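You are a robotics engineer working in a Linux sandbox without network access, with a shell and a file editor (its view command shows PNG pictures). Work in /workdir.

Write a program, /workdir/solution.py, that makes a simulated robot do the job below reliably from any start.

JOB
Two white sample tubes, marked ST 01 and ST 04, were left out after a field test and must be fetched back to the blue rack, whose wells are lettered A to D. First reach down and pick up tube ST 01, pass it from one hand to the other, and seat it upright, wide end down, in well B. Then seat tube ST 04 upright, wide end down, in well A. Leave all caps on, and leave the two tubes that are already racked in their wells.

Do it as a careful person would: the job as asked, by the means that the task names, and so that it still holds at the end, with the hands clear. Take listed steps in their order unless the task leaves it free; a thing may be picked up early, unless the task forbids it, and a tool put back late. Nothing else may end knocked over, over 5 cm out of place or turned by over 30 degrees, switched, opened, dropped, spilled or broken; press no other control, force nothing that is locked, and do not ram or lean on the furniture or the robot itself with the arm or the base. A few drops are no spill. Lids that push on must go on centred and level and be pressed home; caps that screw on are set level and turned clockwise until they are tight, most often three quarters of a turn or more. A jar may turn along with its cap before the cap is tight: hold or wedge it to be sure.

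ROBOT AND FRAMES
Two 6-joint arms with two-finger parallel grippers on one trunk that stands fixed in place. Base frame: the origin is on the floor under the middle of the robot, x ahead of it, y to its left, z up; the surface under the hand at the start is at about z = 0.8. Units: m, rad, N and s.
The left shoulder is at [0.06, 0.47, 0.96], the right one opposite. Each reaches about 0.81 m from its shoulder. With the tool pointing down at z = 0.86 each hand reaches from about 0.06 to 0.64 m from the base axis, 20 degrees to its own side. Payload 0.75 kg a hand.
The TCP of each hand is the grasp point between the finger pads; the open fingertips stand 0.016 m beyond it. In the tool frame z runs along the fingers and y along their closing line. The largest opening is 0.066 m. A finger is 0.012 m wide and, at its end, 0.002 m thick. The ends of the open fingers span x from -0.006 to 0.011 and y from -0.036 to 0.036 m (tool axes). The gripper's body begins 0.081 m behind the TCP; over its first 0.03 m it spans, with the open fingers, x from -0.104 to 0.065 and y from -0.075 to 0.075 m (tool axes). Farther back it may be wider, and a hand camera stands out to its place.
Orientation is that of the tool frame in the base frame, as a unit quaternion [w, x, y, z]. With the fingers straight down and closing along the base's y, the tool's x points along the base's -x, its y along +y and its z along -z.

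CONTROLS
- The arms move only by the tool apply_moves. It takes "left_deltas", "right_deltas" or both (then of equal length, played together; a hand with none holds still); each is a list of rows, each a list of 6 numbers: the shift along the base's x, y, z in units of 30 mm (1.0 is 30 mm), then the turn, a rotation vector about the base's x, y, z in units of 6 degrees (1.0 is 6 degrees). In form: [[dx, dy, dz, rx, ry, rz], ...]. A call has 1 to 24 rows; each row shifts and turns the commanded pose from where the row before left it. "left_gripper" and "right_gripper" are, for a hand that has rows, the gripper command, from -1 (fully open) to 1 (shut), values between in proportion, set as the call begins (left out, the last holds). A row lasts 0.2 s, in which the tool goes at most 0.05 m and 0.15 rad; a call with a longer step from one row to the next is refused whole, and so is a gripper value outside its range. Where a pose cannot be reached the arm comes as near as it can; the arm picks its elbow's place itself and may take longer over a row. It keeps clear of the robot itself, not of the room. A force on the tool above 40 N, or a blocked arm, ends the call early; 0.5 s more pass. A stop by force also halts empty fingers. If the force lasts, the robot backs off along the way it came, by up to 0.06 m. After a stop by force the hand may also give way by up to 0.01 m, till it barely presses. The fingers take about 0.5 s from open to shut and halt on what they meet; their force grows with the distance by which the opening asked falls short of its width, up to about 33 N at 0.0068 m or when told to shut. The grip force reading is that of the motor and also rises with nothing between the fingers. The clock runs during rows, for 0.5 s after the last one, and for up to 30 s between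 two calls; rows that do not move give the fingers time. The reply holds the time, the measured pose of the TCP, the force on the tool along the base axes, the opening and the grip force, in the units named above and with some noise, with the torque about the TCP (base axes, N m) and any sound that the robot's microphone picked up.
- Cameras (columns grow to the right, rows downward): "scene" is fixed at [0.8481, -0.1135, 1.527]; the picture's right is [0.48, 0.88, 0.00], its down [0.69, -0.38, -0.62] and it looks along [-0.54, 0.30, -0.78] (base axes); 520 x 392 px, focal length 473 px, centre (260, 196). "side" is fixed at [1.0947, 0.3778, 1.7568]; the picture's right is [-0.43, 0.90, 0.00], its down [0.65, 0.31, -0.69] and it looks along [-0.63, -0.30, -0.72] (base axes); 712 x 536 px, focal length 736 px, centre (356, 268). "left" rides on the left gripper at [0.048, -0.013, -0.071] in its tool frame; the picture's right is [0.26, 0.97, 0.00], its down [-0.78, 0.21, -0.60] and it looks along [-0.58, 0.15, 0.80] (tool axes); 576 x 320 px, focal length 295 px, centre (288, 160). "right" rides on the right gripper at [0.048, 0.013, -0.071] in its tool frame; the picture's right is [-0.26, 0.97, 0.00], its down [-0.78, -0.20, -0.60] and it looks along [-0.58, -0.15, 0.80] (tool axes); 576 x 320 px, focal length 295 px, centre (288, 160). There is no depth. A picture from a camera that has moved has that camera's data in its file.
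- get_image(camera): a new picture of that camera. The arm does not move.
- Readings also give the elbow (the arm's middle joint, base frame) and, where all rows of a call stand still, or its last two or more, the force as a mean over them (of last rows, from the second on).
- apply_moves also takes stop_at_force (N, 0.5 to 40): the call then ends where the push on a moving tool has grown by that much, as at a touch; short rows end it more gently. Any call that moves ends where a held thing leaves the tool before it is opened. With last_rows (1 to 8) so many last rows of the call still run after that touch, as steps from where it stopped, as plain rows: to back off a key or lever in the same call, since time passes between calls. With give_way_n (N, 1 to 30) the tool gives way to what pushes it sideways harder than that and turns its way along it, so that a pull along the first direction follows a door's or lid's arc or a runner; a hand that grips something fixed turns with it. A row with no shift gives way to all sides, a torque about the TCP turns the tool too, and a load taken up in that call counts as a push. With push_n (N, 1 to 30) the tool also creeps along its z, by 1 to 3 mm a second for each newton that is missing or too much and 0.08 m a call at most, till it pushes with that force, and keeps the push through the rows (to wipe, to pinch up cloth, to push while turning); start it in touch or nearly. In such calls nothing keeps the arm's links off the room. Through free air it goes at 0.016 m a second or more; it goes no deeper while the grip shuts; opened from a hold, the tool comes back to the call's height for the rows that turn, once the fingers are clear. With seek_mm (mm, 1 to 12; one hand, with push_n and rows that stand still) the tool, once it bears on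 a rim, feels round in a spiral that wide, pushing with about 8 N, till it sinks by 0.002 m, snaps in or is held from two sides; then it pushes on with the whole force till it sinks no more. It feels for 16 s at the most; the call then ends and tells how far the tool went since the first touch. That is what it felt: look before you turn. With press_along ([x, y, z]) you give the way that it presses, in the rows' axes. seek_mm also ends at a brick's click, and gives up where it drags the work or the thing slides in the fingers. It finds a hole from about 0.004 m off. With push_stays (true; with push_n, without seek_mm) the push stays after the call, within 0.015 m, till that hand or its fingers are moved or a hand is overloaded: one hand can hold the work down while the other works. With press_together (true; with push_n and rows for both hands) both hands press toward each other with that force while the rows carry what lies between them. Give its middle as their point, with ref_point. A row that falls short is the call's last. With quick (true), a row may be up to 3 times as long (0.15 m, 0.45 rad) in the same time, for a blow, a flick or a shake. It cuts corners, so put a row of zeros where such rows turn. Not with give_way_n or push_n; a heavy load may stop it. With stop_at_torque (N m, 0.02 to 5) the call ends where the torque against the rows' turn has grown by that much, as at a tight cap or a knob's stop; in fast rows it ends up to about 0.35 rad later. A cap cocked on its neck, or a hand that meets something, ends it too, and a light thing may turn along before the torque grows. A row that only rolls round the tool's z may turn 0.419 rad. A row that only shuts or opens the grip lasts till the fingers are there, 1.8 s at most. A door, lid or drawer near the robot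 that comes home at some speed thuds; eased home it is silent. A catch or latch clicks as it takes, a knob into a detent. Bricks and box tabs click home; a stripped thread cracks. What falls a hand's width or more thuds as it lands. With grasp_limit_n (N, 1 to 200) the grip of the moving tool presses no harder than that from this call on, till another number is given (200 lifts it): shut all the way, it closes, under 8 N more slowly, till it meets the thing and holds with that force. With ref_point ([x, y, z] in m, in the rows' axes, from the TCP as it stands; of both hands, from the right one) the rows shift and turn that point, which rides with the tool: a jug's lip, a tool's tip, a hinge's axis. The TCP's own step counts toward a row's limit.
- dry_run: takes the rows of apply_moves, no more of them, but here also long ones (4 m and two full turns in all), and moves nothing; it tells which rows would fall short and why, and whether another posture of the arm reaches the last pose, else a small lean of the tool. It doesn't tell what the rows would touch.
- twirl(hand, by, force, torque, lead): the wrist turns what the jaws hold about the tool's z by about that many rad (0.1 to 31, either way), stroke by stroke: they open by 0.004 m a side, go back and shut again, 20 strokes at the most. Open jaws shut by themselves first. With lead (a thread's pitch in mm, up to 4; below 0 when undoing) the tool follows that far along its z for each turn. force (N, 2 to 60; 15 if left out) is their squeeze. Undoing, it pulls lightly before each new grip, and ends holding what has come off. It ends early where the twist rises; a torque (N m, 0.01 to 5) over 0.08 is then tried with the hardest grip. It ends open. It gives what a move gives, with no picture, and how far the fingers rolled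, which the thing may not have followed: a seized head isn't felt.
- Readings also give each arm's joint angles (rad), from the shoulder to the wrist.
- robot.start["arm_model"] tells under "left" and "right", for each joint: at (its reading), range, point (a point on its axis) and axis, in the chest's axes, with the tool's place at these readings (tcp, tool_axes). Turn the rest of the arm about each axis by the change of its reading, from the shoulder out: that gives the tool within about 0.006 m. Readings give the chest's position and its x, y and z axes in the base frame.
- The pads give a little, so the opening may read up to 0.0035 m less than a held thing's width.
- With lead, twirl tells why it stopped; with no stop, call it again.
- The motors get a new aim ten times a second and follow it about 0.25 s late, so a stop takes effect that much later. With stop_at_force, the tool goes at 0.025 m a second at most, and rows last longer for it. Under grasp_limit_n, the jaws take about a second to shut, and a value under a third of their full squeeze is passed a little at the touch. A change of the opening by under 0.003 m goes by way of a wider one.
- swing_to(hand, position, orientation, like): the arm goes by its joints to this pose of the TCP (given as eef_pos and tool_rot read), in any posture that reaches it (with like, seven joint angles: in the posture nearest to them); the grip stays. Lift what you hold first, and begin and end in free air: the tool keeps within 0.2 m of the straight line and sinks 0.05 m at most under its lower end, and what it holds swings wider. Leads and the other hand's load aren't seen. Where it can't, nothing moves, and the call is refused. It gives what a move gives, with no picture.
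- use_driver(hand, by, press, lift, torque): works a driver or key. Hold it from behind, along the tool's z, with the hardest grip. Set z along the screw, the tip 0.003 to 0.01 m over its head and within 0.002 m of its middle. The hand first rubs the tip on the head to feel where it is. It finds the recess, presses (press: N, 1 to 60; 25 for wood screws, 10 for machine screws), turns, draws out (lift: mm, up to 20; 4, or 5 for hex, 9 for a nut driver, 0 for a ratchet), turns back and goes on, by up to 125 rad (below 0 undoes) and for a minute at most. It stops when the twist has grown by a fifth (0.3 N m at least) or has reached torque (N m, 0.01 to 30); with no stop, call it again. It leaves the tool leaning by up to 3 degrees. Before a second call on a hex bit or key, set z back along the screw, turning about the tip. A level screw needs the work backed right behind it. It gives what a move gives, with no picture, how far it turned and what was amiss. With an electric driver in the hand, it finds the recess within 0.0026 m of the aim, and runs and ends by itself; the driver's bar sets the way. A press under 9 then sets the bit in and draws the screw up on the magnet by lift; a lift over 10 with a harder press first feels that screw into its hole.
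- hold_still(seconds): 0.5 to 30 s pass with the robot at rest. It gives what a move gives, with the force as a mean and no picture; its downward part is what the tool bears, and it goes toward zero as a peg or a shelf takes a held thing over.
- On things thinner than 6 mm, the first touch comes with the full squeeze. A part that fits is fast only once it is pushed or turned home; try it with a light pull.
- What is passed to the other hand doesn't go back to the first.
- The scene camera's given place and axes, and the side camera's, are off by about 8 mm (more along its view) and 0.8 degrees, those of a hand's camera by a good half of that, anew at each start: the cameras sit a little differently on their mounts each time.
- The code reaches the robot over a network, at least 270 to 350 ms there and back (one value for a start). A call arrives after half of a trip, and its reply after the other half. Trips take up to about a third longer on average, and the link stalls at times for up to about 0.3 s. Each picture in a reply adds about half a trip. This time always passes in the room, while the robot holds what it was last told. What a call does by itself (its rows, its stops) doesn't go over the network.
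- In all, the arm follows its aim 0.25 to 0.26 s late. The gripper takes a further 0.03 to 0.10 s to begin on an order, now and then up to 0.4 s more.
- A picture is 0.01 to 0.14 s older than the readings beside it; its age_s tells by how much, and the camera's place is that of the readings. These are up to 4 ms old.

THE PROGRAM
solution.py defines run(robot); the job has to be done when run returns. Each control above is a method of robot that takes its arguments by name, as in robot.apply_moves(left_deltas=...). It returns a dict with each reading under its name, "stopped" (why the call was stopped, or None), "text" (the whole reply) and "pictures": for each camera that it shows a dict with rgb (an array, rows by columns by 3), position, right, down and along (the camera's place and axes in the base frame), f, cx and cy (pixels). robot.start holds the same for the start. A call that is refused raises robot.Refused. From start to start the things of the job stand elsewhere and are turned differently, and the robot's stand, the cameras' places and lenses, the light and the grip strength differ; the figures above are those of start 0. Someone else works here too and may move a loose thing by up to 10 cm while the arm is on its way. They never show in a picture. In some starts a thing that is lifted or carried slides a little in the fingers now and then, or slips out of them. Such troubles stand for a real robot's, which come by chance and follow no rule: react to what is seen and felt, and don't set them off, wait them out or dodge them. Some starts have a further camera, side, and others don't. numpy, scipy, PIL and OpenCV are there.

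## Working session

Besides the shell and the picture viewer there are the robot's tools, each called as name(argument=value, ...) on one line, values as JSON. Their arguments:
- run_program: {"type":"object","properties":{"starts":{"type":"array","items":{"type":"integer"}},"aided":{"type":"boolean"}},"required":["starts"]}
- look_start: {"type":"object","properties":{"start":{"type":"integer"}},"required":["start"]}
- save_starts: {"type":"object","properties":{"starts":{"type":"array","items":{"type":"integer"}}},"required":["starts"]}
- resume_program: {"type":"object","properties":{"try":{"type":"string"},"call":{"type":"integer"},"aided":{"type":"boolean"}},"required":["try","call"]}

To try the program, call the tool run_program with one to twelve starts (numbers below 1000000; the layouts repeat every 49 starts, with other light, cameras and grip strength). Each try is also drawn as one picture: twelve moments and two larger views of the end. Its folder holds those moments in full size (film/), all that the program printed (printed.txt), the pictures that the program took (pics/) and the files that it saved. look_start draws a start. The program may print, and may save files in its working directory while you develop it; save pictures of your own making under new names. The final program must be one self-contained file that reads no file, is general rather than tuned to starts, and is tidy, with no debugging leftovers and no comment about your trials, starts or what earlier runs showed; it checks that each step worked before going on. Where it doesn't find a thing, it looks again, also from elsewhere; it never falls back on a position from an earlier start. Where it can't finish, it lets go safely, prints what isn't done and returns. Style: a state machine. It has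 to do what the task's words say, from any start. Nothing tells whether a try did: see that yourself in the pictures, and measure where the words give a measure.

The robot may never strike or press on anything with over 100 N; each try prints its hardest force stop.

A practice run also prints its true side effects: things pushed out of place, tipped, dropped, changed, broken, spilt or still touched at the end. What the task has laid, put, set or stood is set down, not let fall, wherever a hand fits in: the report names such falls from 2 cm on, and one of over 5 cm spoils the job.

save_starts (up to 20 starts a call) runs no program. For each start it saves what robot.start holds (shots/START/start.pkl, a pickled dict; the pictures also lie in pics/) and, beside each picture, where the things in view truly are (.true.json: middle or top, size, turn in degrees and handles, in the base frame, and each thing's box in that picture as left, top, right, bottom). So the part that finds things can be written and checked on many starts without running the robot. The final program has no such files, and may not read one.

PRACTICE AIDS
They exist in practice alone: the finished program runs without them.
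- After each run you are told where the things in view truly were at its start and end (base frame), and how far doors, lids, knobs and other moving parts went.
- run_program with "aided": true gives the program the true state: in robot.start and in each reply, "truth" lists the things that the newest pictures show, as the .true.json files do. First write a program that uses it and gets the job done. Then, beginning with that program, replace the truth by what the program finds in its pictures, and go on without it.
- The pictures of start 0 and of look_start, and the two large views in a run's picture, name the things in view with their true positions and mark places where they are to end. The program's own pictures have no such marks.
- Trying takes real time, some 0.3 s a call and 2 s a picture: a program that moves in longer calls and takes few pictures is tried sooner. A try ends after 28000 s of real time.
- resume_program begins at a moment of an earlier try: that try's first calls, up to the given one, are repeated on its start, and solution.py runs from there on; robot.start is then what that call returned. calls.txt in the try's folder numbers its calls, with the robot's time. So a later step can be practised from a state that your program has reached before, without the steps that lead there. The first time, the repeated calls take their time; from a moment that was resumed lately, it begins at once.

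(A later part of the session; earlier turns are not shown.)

```bash
cd /workdir; cat dev/p6_job.py; cat dev/debug.py; cat dev/fake.py; cat dev/lib.py dev/rep.py dev/t2.py
```

```text
# ---------------------------------------------------------------------- the job

ORDERS = {"ST 01": "B", "ST 04": "A"}
TO_BE_PASSED = "ST 01"
PITCHES = (8, 15, 22, 29, 36, 44)
GIVING_GRIPS = side_grips({0.1: 0}, PITCHES)
TAKING_GRIPS = side_grips({0.152: 0, 0.162: 1.2, 0.078: 1.2}, PITCHES[:4])
SEATING_GRIPS = side_grips({0.125: 0, 0.105: 0.2, 0.145: 0.2}, PITCHES)
MOST_SETBACKS = 14


class State(enum.Enum):
    SURVEY = "find the rack and the tubes"
    IDENTIFY = "read the labels"
    CHOOSE = "choose the next tube and the hand for it"
    REACH = "reach for the tube"
    GRASP = "grasp the tube"
    LIFT = "lift the tube"
    PRESENT = "hold the tube out to the other hand"
    LET_GO = "leave the tube to the other hand"
    HOVER = "bring the tube over its well"
    ALIGN = "line the tube up with its well"
    LOWER = "lower the tube into its well"
    RELEASE = "release the tube"
    RECOVER = "recover from a setback"
    FINISH = "take the hands clear"
    GIVE_UP = "put down what is held"
    DONE = "done"


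class Job:
    """The state machine: each state is a method that returns the next state."""

    def __init__(self, robot):
        self.world = World(robot)
        self.tube = self.hand = self.stance = None
        self.grips, self.must_pass, self.passed = [], False, False
        self.setbacks = 0

    def run(self):
        state = State.SURVEY
        while state is not State.DONE:
            try:
                state = getattr(self, state.name.lower())()
            except (Setback, self.world.robot.Refused) as setback:
                print(f"Could not {state.value}: {setback}")
                self.setbacks += 1
                if state in (State.FINISH, State.GIVE_UP):
                    break
                state = State.RECOVER if self.setbacks < MOST_SETBACKS else State.GIVE_UP
        for line in self.left_undone() or ["Both tubes are seated in their wells."]:
            print(line)

    def left_undone(self):
        seated = [tube.name for tube in self.world.tubes if tube.name and self.is_seated(tube)]
        return ([f"Not done: {TO_BE_PASSED} has not been passed from hand to hand."] * (not self.passed)
                + [f"Not done: {name} is not seated in well {letter}."
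                   for name, letter in ORDERS.items() if name not in seated])

    def well_of(self, tube):
        return well_pose(self.world.rack, ORDERS[tube.name])

    def is_seated(self, tube):
        well = self.well_of(tube)
        return not tube.holder and length(tube.pose.p - well.p) < 0.007 and tube.pose.axis @ well.axis > np.cos(4 * DEG)

    def survey(self):
        world = self.world
        views = {name: world.fixed_view(name) for name in world.fixed}
        if not world.find_rack(views):
            raise Setback("the rack is not to be seen")
        sightings = [sighting for view in views.values() for sighting in world.sight_tubes(view, 0)]
        if not world.take_stock(sightings):
            raise Setback("a tube is not to be seen")
        if not world.tubes[0].name:
            for view in views.values():
                world.read_labels(view)
        return State.IDENTIFY

    def identify(self):
        world = self.world
        for hand in world.hands:
            if not world.name_tubes():
                world.read_labels(world.hand_view(hand), hand)
        for attempt in range(12):
            if world.name_tubes():
                return State.CHOOSE
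            tube = min(world.tubes, key=lambda tube: tube.sides_seen.sum() + 8 * RANDOM.random())
            if tube.sides_seen.all():
                tube.sides_seen[:] = False
            middle = tube.pose.at(LABEL_HEIGHT)
            hands = sorted(world.hands, key=lambda hand: length(hand.shoulder - middle))
            hand = hands[int(attempt % 3 == 2 and length(hands[1].shoulder - middle) < 0.75)]

            def appeal(eyes):
                steepness = np.abs(unit(eyes - middle) @ tube.pose.axis)
                return (0.25 * (tube.sides_facing(eyes) & ~tube.sides_seen).sum(1)
                        - 20 * np.maximum(length(eyes - middle) / np.sqrt(1 - steepness ** 2) - 0.4, 0))

            if world.look_at(hand, tube.pose.at(np.linspace(0.05, 0.19, 5)), appeal, tube):
                world.read_labels(world.hand_view(hand), hand)
            else:
                world.park(hand.other)
        raise Setback("no label could be read")

    def seat_cost(self, hand, grip):
        return best_stance(hand, self.well_of(self.tube), grip, self.world.things(self.tube), RELEASE_OPENING, 0.07)[0]

    def choose(self):
        world = self.world
        waiting = [tube for name in ORDERS for tube in world.tubes if tube.name == name and not self.is_seated(tube)]
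        if not waiting:
            return State.FINISH
        self.tube = tube = waiting[0]
        if tube.holder:
            return State.PRESENT if self.must_pass else State.HOVER
        plans = []
        for hand in world.hands:
            taking = min(cost + self.seat_cost(hand.other, grip) for grip, cost in TAKING_GRIPS)
            options = [(True, [(grip, cost + taking + 4) for grip, cost in GIVING_GRIPS])]
            if self.passed or tube.name != TO_BE_PASSED:
                options.append((False, [(grip, cost + self.seat_cost(hand, grip)) for grip, cost in SEATING_GRIPS]))
            plans += [(self.plan_grasp(hand, grips, world.things(tube))[0], hand, passing, grips)
                      for passing, grips in options]
        cost, self.hand, self.must_pass, self.grips = min(plans, key=lambda plan: plan[0])
        if not np.isfinite(cost):
            raise Setback(f"{tube.name} is out of reach")
        if not world.park(self.hand.other):
            world.park(self.hand)
        return State.REACH

    def plan_grasp(self, hand, grips, obstacles):
        """The cost and the tool pose of the best grasp of the tube."""
        stances = [(cost, *best_stance(hand, self.tube.pose, grip, obstacles))
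                   for grip, cost in grips if np.isfinite(cost)]
        return min(((cost + more, tool) for cost, more, tool in stances), key=lambda stance: stance[0],
                   default=(np.inf, None))

    def reach(self):
        world, hand, tube = self.world, self.hand, self.tube
        cost, self.stance = self.plan_grasp(hand, self.grips, world.obstacles(hand, tube))
        if not np.isfinite(cost):
            raise Setback("there is no room for the hand")
        ready = self.stance.shifted(STAND_OFF * backward(self.stance, tube.pose))
        if not tube.holder:
            overhead = ready.p + 0.19 * UP
            if not world.look_at(hand, tube.pose.at(np.linspace(0.02, 0.19, 5)),
                                 lambda eyes: -12 * length(eyes - overhead), tube):
                raise Setback("there is no way to the tube")
            self.expect_in_place()
            if not world.sight_with(hand, tube, 0.018, 3 * DEG)[1]:
                raise Setback("the tube is not where it was")
        if not world.go(hand, hand.joints_for(Pose(ready.p[None], ready.R))):
            raise Setback("there is no way to the tube")
        return State.GRASP

    def expect_in_place(self):
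        """Makes sure, with a fixed camera, that nobody has moved a tube."""
        world = self.world
        view = world.fixed_view(next(iter(world.fixed)))
        for tube in world.tubes:
            middle = tube.pose.at(TUBE_MIDDLE)
            in_sight = world.unblocked(view, middle, but=tube).look(tube.pose.at(np.linspace(0.05, 0.19, 8)))[1]
            if not tube.holder and in_sight.all():
                seen = world.spot(view, tube, 0.004, DEG)
                if not seen or length(seen.at(TUBE_MIDDLE) - middle) > 0.015:
                    raise Setback("a tube has been moved")

    def grasp(self):
        world, hand, tube = self.world, self.hand, self.tube
        back = backward(self.stance, tube.pose)
        for gap, shift, tilt in ((0.035, 0.016, 3 * DEG), (0, 0.005, 1.5 * DEG), (0, 0.003, DEG)):
            if not world.sight_with(hand, tube, shift, tilt)[1]:
                raise Setback("the tube is not where it was")
            goal = self.stance.shifted(gap * back)
            hand.glide(goal, tube.pose.axis, across=0.004 if gap else 0.002)
        if not hand.close():
            raise Setback("the fingers have missed the tube")
        hand.load = hand.tool.inverse() @ tube.pose
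        giver, tube.holder = tube.holder, hand
        return State.LET_GO if giver else State.LIFT

    def lift(self):
        self.hand.glide(self.hand.tool.shifted(0.05 * UP))
        self.world.check_grip(self.hand)
        return State.PRESENT if self.must_pass else State.HOVER

    def present(self):
        world, giver, tube = self.world, self.tube.holder, self.tube
        self.grips = [(grip, cost + self.seat_cost(giver.other, grip)) for grip, cost in TAKING_GRIPS]
        tool = meeting_place(giver, side_grip(0.152, 22 * DEG), world.things(), world.standing_about())
        if not world.go(giver, giver.joints_for(Pose(tool.p[None], tool.R))):
            raise Setback("there is no way to the other hand")
        world.check_grip(giver)
        self.hand = giver.other
        return State.REACH

    def let_go(self):
        giver = self.hand.other
        giver.open()
        giver.glide(giver.tool.shifted(STAND_OFF * backward(giver.tool, self.tube.pose)))
        self.must_pass = False
        self.passed |= self.tube.name == TO_BE_PASSED
        self.world.check_grip(self.hand)
        return State.HOVER

    def hover(self):
        world, hand, tube, well = self.world, self.tube.holder, self.tube, self.well_of(self.tube)
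        cost, seated = best_stance(hand, well, hand.load.inverse(), world.things(), RELEASE_OPENING, 0.07)
        if not np.isfinite(cost):
            raise Setback("the well is out of reach")
        nearest = min(world.standing_about(), key=lambda pose: length(pose.p - well.p))
        above = seated.shifted(0.075 * UP + 0.02 * unit((well.p - nearest.p) * [1, 1, 0]))
        goals = hand.joints_for(Pose(above.p[None], above.R))
        if not (world.go(hand, goals) or world.park(hand.other) and world.go(hand, goals)):
            raise Setback("there is no way to the well")
        fixed_sight = unit(next(iter(world.fixed.values())).p - well.p)

        def appeal(eyes):
            sights = eyes - well.at(WELL_DEPTH)
            return (2 * ramp(angle_between(sights, fixed_sight), 60 * DEG) - 14 * length(sights)
                    - 3 * np.abs(unit(sights)[:, 2] - 0.65))

        rim = well.point(0.03 * SIDES[::9] + WELL_DEPTH * UP)
        points = np.vstack([rim, world.rack.point([[0, 0, WELL_RIM]]), well.at(np.array([0.05, 0.09, 0.13, 0.17]))])
        lowered = hand.spheres(hand.joints_for(Pose(seated.p[None], seated.R))[0])
        if not world.look_at(hand.other, points, appeal, tube, lowered):
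            raise Setback("the other hand has no view of the well")
        return State.ALIGN

    def measure(self, shift, tilt):
        """Corrects the holding hand by what is seen; gives the tube's pose in its well's frame."""
        hand, well = self.tube.holder, self.well_of(self.tube)
        hand.correct(hand.held, self.world.measure_at_well(hand, self.tube, well, shift, tilt))
        return well.inverse() @ hand.held

    def steer(self, height, **options):
        """Moves the held tube upright onto its well's axis, its foot so high above the floor."""
        hand = self.tube.holder
        hand.glide(lining_up(hand.held, self.well_of(self.tube).shifted(height * UP)) @ hand.tool, **options)

    def align(self):
        self.measure(0.016, 3 * DEG)
        self.steer(WELL_DEPTH + 0.022)
        self.measure(0.006, 1.5 * DEG)
        for attempt in range(6):
            self.steer(WELL_DEPTH + 0.007, across=0.0008, along=0.003)
            seen = self.measure(0.004, 1.5 * DEG)
            if length(seen.p[:2]) < 0.0013 + 0.0002 * attempt and angle_between(seen.axis, UP) < 2 * DEG:
                return State.LOWER
        raise Setback("the tube does not come to rest over the well")

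    def lower(self):
        for height in (WELL_DEPTH + 0.001, WELL_DEPTH - 0.004, WELL_DEPTH - 0.01):
            self.steer(height, pace=0.003, across=0.0015, along=0.003)
        seen = self.measure(0.004, 1.5 * DEG)
        if seen.p[2] > WELL_DEPTH - 0.004 or length(seen.p[:2]) > 0.005:
            raise Setback("the tube has not gone into the well")
        for _ in range(3):
            self.steer(-0.001, pace=0.004, across=0.002, along=0.002)
            seen = self.measure(0.004, 1.5 * DEG)
            if seen.p[2] < 0.005:
                return State.RELEASE
        raise Setback("the tube does not reach the well's floor")

    def release(self):
        hand, tube, well = self.tube.holder, self.tube, self.well_of(self.tube)
        tube.resting, tube.holder = tube.pose, None
        hand.open(RELEASE_OPENING)
        hand.glide(hand.tool.shifted(STAND_OFF * backward(hand.tool, well)))
        hand.open()
        tube.resting = self.world.measure_at_well(hand, tube, well, 0.004, 2 * DEG)
        if not self.is_seated(tube):
            raise Setback("the tube is not seated")
        return State.CHOOSE

    def recover(self):
        world = self.world
        for tube in world.tubes:
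            if tube.holder and not tube.holder.load:
                tube.resting, tube.holder = tube.holder.tool.shifted([0, 0, -0.1]), None
        for hand in world.hands:
            if hand.load:
                hand.glide(hand.tool.shifted(0.04 * UP))
            else:
                hand.open()
                world.park(hand)
        return State.SURVEY

    def finish(self):
        for hand in self.world.hands:
            self.world.park(hand)
        return State.DONE

    def give_up(self):
        return State.DONE


def run(robot):
    Job(robot).run()


# ---- dev hooks (not part of the final program)
import pickle as _pk, time as _time, traceback as _tb
_LOG=open('log.txt','w'); _S=dict(truth=None,t=0,n=0,pics=0,job=None,k=0)
def _log(*a): print('%6.1f #%d'%(_S['t'],_S['n']),*a,file=_LOG,flush=True)
def _mm(v): return np.round(np.asarray(v)*1000,1).tolist()
def _dg(v): return np.round(np.asarray(v)/DEG,1).tolist()
class _Proxy:
    def __init__(s,r):
        s.r=r; s.start=dict(r.start); s.Refused=r.Refused; _S['truth']=r.start.get('truth'); s.rec=open('replies.pkl','wb')
        if _OPT.get('noside'): s.start['pictures']={k:v for k,v in s.start['pictures'].items() if k!='side'}
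        _pk.dump(s.start,s.rec)
    def __getattr__(s,name):
        def call(**kw):
            try: r=getattr(s.r,name)(**kw)
            except s.r.Refused as e: _log('REFUSED',name,e,_dg(kw.get('like',0))); raise
            _S['n']+=1; _S['t']=r.get('t',_S['t']); _pk.dump((name,kw,r),s.rec); s.rec.flush()
            if name=='get_image':
                _S['pics']+=1
                if r.get('truth'):
                    _S['truth']=r['truth']
                    if kw['camera'] in ('scene','side'):
                        now=[(t['centre'],t.get('tilt')) for t in r['truth'] if t['name'] in('sample tube','blue tube rack')]
                        new=[x for x in now if all(length(np.subtract(x[0],y))>.004 for y in _S['truths'])]
                        _S['truths']+=[x[0] for x in new]
                        if new: _log('  truth new',new)
            for l in r.get('text','').split('\n'):
                if 'out of reach' in l or 'sound' in l or 'heard' in l: _log('TEXT',l)
            if r.get('stopped'): _log('STOPPED',r['stopped'])
            if 'sound' in r and r['sound']: _log('SOUND',r['sound'])
            return r
        return call
_S['truths']=[]
def _true_tubes():
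    return [t for t in (_S['truth'] or []) if t['name']=='sample tube']
def _wrap(cls,name,after):
    f=getattr(cls,name)
    def g(self,*a,**k):
        T=_time.process_time(); r=f(self,*a,**k); after(self,r,_time.process_time()-T,*a,**k); return r
    setattr(cls,name,g)
for _st in State:
    if _st is not State.DONE:
        def _mk(name):
            f=getattr(Job,name)
            def g(self):
                _log('==',name.upper(),self.hand and self.hand.name,self.tube and self.tube.name)
                try: return f(self)
                except Setback as e: _log('!! SETBACK',e); raise
            setattr(Job,name,g)
        _mk(_st.name.lower())
_tt=track_tube
def track_tube(views,expected,shift,tilt):
    f=_tt(views,expected,shift,tilt); _S['k']+=1
    _pk.dump(dict(views=[(v.image.astype(np.uint8),v.camera.p,v.camera.R,v.f,v.centre) for v in views],expected=(expected.p,expected.R),shift=shift,tilt=tilt,got=f and (f.pose.p,f.pose.R),truth=_S['truth']),open('trk%03d.pkl'%_S['k'],'wb'))
    _log('  track',_S['k'],f and ('like %.2f %d/%d'%(f.likeness,f.found,f.in_sight),_mm(f.pose.at(.125)-expected.at(.125)),_dg(f.pose.axis-expected.axis)))
    return f
_so=slide_of
def slide_of(v,p):
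    r=_so(v,p); _S['k']+=1; _log('  slide',_S['k'],r)
    _pk.dump(dict(views=[(v.image.astype(np.uint8),v.camera.p,v.camera.R,v.f,v.centre)],expected=(p.p,p.R),got=r is not None and (p.at(r),p.R) or None,truth=_S['truth']),open('trk%03d.pkl'%_S['k'],'wb'))
    return r
_rl=read_label
def read_label(v,p):
    r=_rl(v,p); _log('  label',np.round(p.p,2),r); return r
def _after_measure(self,r,T,hand,tube,well,*a):
    s=well.inverse()@r; tr=''; W=[t for t in _S['truth'] or [] if t['name']=='rack well '+ORDERS[tube.name]]
    if W and _true_tubes():
        w=np.array(W[0]['top']); t=min(_true_tubes(),key=lambda t:length(np.array(t['centre'])-w-s.at(.095))); tr=('TRUE c',_mm(np.array(t['centre'])-w-.095*UP),'tilt',t['tilt'],'ft',t['foot_top_z'])
    _log('  measure foot',_mm(s.p),'c',_mm(s.at(.095)-.095*UP),'tilt',_dg(s.axis[:2]),*tr)
_wrap(World,'measure_at_well',_after_measure)
_wrap(World,'tie_to_rack',lambda s,r,T,v,h=None,*a: _log('  tie',h and h.name,r and (r.found,r.in_sight,_mm(r.pose.p-s.rack.p))))
_wrap(World,'take_stock',lambda s,r,T,*a: _log('  stock',r,np.round(s.rack.p,3),[(t.name,np.round(t.pose.p,3).tolist(),np.round(t.pose.axis,2).tolist()) for t in s.tubes],[(t['centre'],t['tilt']) for t in _true_tubes() if t['centre'][2]<.9]))
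_wrap(Hand,'correct',lambda s,r,T,*a: _log('  error',s.name,_mm(s.tool.p-s.read.p),_dg(turn_vector(s.error.R))))
_wrap(Hand,'route',lambda s,r,T,g,o: _log('  route',s.name,None if r is None else len(r),'cpu %.1f'%T,'q',_dg(g),'p',np.round(s.tool_at(g).p,3)))
_wrap(Hand,'travel',lambda s,r,T,c: _log('  arrived',s.name,'miss',_mm(s.tool_at(c[-1]).p-s.read.p),'dq',_dg(c[-1]-s.joints)))
_wrap(Hand,'glide',lambda s,r,T,g,*a,**k: _log('  glided',s.name,r,'lead',_dg(s.aim-s.joints),'miss',_mm(g.p-s.tool.p),_dg(s.tool.step_to(g)[3:])))
_wrap(Hand,'close',lambda s,r,T: _log('  closed',s.name,s.opening))
def _grip(h):
    g=squared(h.load.inverse()); return 'h %.1f off %s pitch %.1f roll %.1f'%(g.p[2]*1000,_mm(g.p[:2]),np.arcsin(-g.R[2,2])/DEG,np.arcsin(g.R[2,1])/DEG)
_wrap(World,'check_grip',lambda s,r,T,h: _log('  grip',h.name,_grip(h),h.opening))
def run(robot):
    T=_time.time(); p=_Proxy(robot)
    try: Job(p).run()
    except Exception: _log(_tb.format_exc()); print(_tb.format_exc()[-600:])
    _log('END real %.0f cpu %.0f pics %d'%(_time.time()-T,_time.process_time(),_S['pics']))
# kinematic stand-in: no pictures, perfect perception; checks planning
from lib import *
import traceback
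class Fake:
    class Refused(Exception): pass
    def __init__(s,n):
        s.start=start(n); s.arm={h:Arm(h,s.start) for h in('left','right')}; s.q={h:np.delete(s.start[h+'_joint angles'],2) for h in s.arm}; s.w={h:.066 for h in s.arm}; s.rows=0; s.maxdq=0
    def swing_to(s,hand,position,orientation,like):
        s.q[hand]=np.delete(like,2); s.rows+=8; return s.apply_moves()
    def apply_moves(s,**kw):
        r={'stopped':None,'text':''}
        for h,a in s.arm.items():
            if h+'_gripper' in kw: s.w[h]=max(.018,(1-kw[h+'_gripper'])*.033)
            t=a.tool_at(s.q[h])
            for row in kw.get(h+'_deltas',[]):
                st=np.array(row)*np.repeat([.03,6*DEG],3); assert length(st[:3])<.05 and length(st[3:])<.15,st
                t=t.nudged(st,t.p); q=a.solve(Pose(t.p[None],t.R),s.q[h])[0]; s.rows+=1
                if not np.isfinite(q).all(): q=a.refine(s.q[h],t,UP)
                s.maxdq=max(s.maxdq,np.abs(q-s.q[h]).max()); s.q[h]=q
            t=a.tool_at(s.q[h]); x,y,z,w=Rotation.from_matrix(t.R).as_quat()
            r.update({h+'_eef_pos':t.p,h+'_tool_rot':[w,x,y,z],h+'_joint angles':np.insert(s.q[h],2,0),h+'_width':s.w[h]})
        return r
def trial(n,move=None,verbose=False):
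    Hand.shoulder_lead=lambda *a:0
    f=Fake(n); j=Job(f); w=j.world; rack,loose=truth(n); w.rack=rack
    w.tubes=[Tube(Pose(p)) for p,_ in loose]
    if move is not None: w.tubes[move[0]].resting=w.tubes[move[0]].resting.shifted(move[1])
    for t,nm in zip(w.tubes,ORDERS): t.name=nm
    out=[]
    j.survey=lambda: State.CHOOSE; j.expect_in_place=lambda *a:None
    w.sight_with=lambda *a:(1,1); w.check_grip=lambda h:None; w.measure_at_well=lambda h,t,*a:t.pose
    g=j.grasp
    def grasp():
        r=g(); h=j.hand; s=squared(h.load.inverse()); out.append('%s h%.0f p%.0f q3 %.0f q4 %.0f c%.0f z%.2f'%(h.name[0],s.p[2]*1000,np.arcsin(-s.R[2,2])/DEG,*(h.joints[3:5]/DEG),1000*h.clearance(h.joints[None],w.obstacles(h,j.tube),.066,False)[0],h.tool.p[2])); return r
    j.grasp=grasp; rl=j.release
    def release():
        h=j.hand; o=h.other; e=(o.tool@o.mount).p-j.well_of(j.tube).p
        out.append('S q3 %.0f q4 %.0f c%.0f st%.2f obs az%.0f el%.0f d%.2f'%(*(h.joints[3:5]/DEG),1000*h.clearance(h.joints[None],w.things(),.04,False)[0],h.stretch(h.tool),np.arctan2(e[1],e[0])/DEG,np.arcsin(unit(e)[2])/DEG,length(e))); return rl()
    j.release=release
    T=time.time(); j.run(); print(n,'%.0fs rows %d dq %.2f'%(time.time()-T,f.rows,f.maxdq),' | '.join(out),flush=True)
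if __name__=='__main__':
    for n in eval(sys.argv[1]): trial(n)
import glob,pickle,json,os,sys,time
sys.path.insert(0,'/workdir/dev')
for _f in sorted(glob.glob('/workdir/dev/p[0-9]_*.py')): exec(compile(open(_f).read(),_f,'exec'))
from mont import mont
def q2R(q): return Rotation.from_quat([q[1],q[2],q[3],q[0]]).as_matrix()
def start(s): return pickle.load(open(f'/workdir/shots/{s}/start.pkl','rb'))
def truth(s):
    T={}
    for f in glob.glob(f'/workdir/shots/{s}/pics/*.true.json'):
        for t in json.load(open(f))['things']: T[(t['name'],tuple(t.get('centre',t.get('top'))))]=t
    A=[np.array(k[1]) for k in T if k[0]=='rack well A'][0]
    loose=sorted([(np.array(k[1])-[0,0,.095],t['yaw']) for k,t in T.items() if k[0]=='sample tube' and k[1][2]<.9],key=lambda a:-a[0][0])
    return Pose(A-[0,.099,.008]),loose
def draw(view,edgesets,k=2,box=None):
    im=cv2.resize(view.image[...,:3]*(.6+.4*view.image[...,3:]),None,fx=k,fy=k,interpolation=cv2.INTER_CUBIC).clip(0,255).astype(np.uint8).copy(); allp=[]
    for e in edgesets:
        for p in e.points:
            uv=(view.project(p)+.5)*k-.5
            if np.abs(uv).max()<5000: cv2.polylines(im,[(uv*16).astype(np.int32)],False,(0,255,0),1,cv2.LINE_AA,4); allp.append(uv)
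    if box and allp:
        a=np.vstack(allp); lo=np.maximum(a.min(0)-box*k,0).astype(int); hi=(a.max(0)+box*k).astype(int)
        c=im[lo[1]:hi[1],lo[0]:hi[0]]
        if c.size: im=c
    return im
def hand_view(pic,r,h,cal=None):
    """returns view with camera corrected by finger calibration"""
    v=View(pic); tool=Pose(r[h+'_eef_pos'],q2R(r[h+'_tool_rot']))
    if cal is None:
        f=fit_fingers(v,tool,r[h+'_width']); cal=f.pose.inverse()@v.camera; v.ffit=f
    v.camera=tool@cal; v.cal=cal; v.tool=tool
    for s in(-1,1): v.hide(tool.point(finger_corners(s,r[h+'_width'])),3)
    return v
from lib import *
def replies(run):
    f=open(run+'/replies.pkl','rb'); out=[]
    while True:
        try: out.append(pickle.load(f))
        except EOFError: return out
def trk(run,k):
    d=pickle.load(open(f'{run}/trk{k:03d}.pkl','rb')); vs=[]
    for im,p,R,f,c in d['views']:
        v=View.__new__(View); v.image=im.astype(np.float32); v.camera=Pose(p,R); v.f=f; v.centre=c; vs.append(v)
    return vs,Pose(*d['expected']),d['got'] and Pose(*d['got']),d
if __name__=='__main__':
    run=sys.argv[1]; ims=[]
    for k in eval(sys.argv[2]):
        vs,e,g,d=trk(run,k)
        for v in vs: ims.append((draw(v,[tube_edges(g or e,v)],2,int(sys.argv[4]) if len(sys.argv)>4 else None),f'{k} {"got" if g else "EXP"}'))
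    c=int(sys.argv[3]) if len(sys.argv)>3 else 3
    mont(ims,'/workdir/dev/m0.png',c,1500//c,int(1500//c*(.56 if len(sys.argv)<5 else 1.2)))
from rep import *
ims=[]
for run,k in eval(sys.argv[1]):
    vs,e,g,d=trk('/workdir/runs/'+run,k)
    for v in vs: ims.append((draw(v,[tube_edges(g or e,v)],4,25),f'{run[4:]} {k} {"got" if g else "EXP"}'))
c=int(sys.argv[2]) if len(sys.argv)>2 else 2
mont(ims,'/workdir/dev/m0.png',c,1500//c,int(1500//c*1.2))
```

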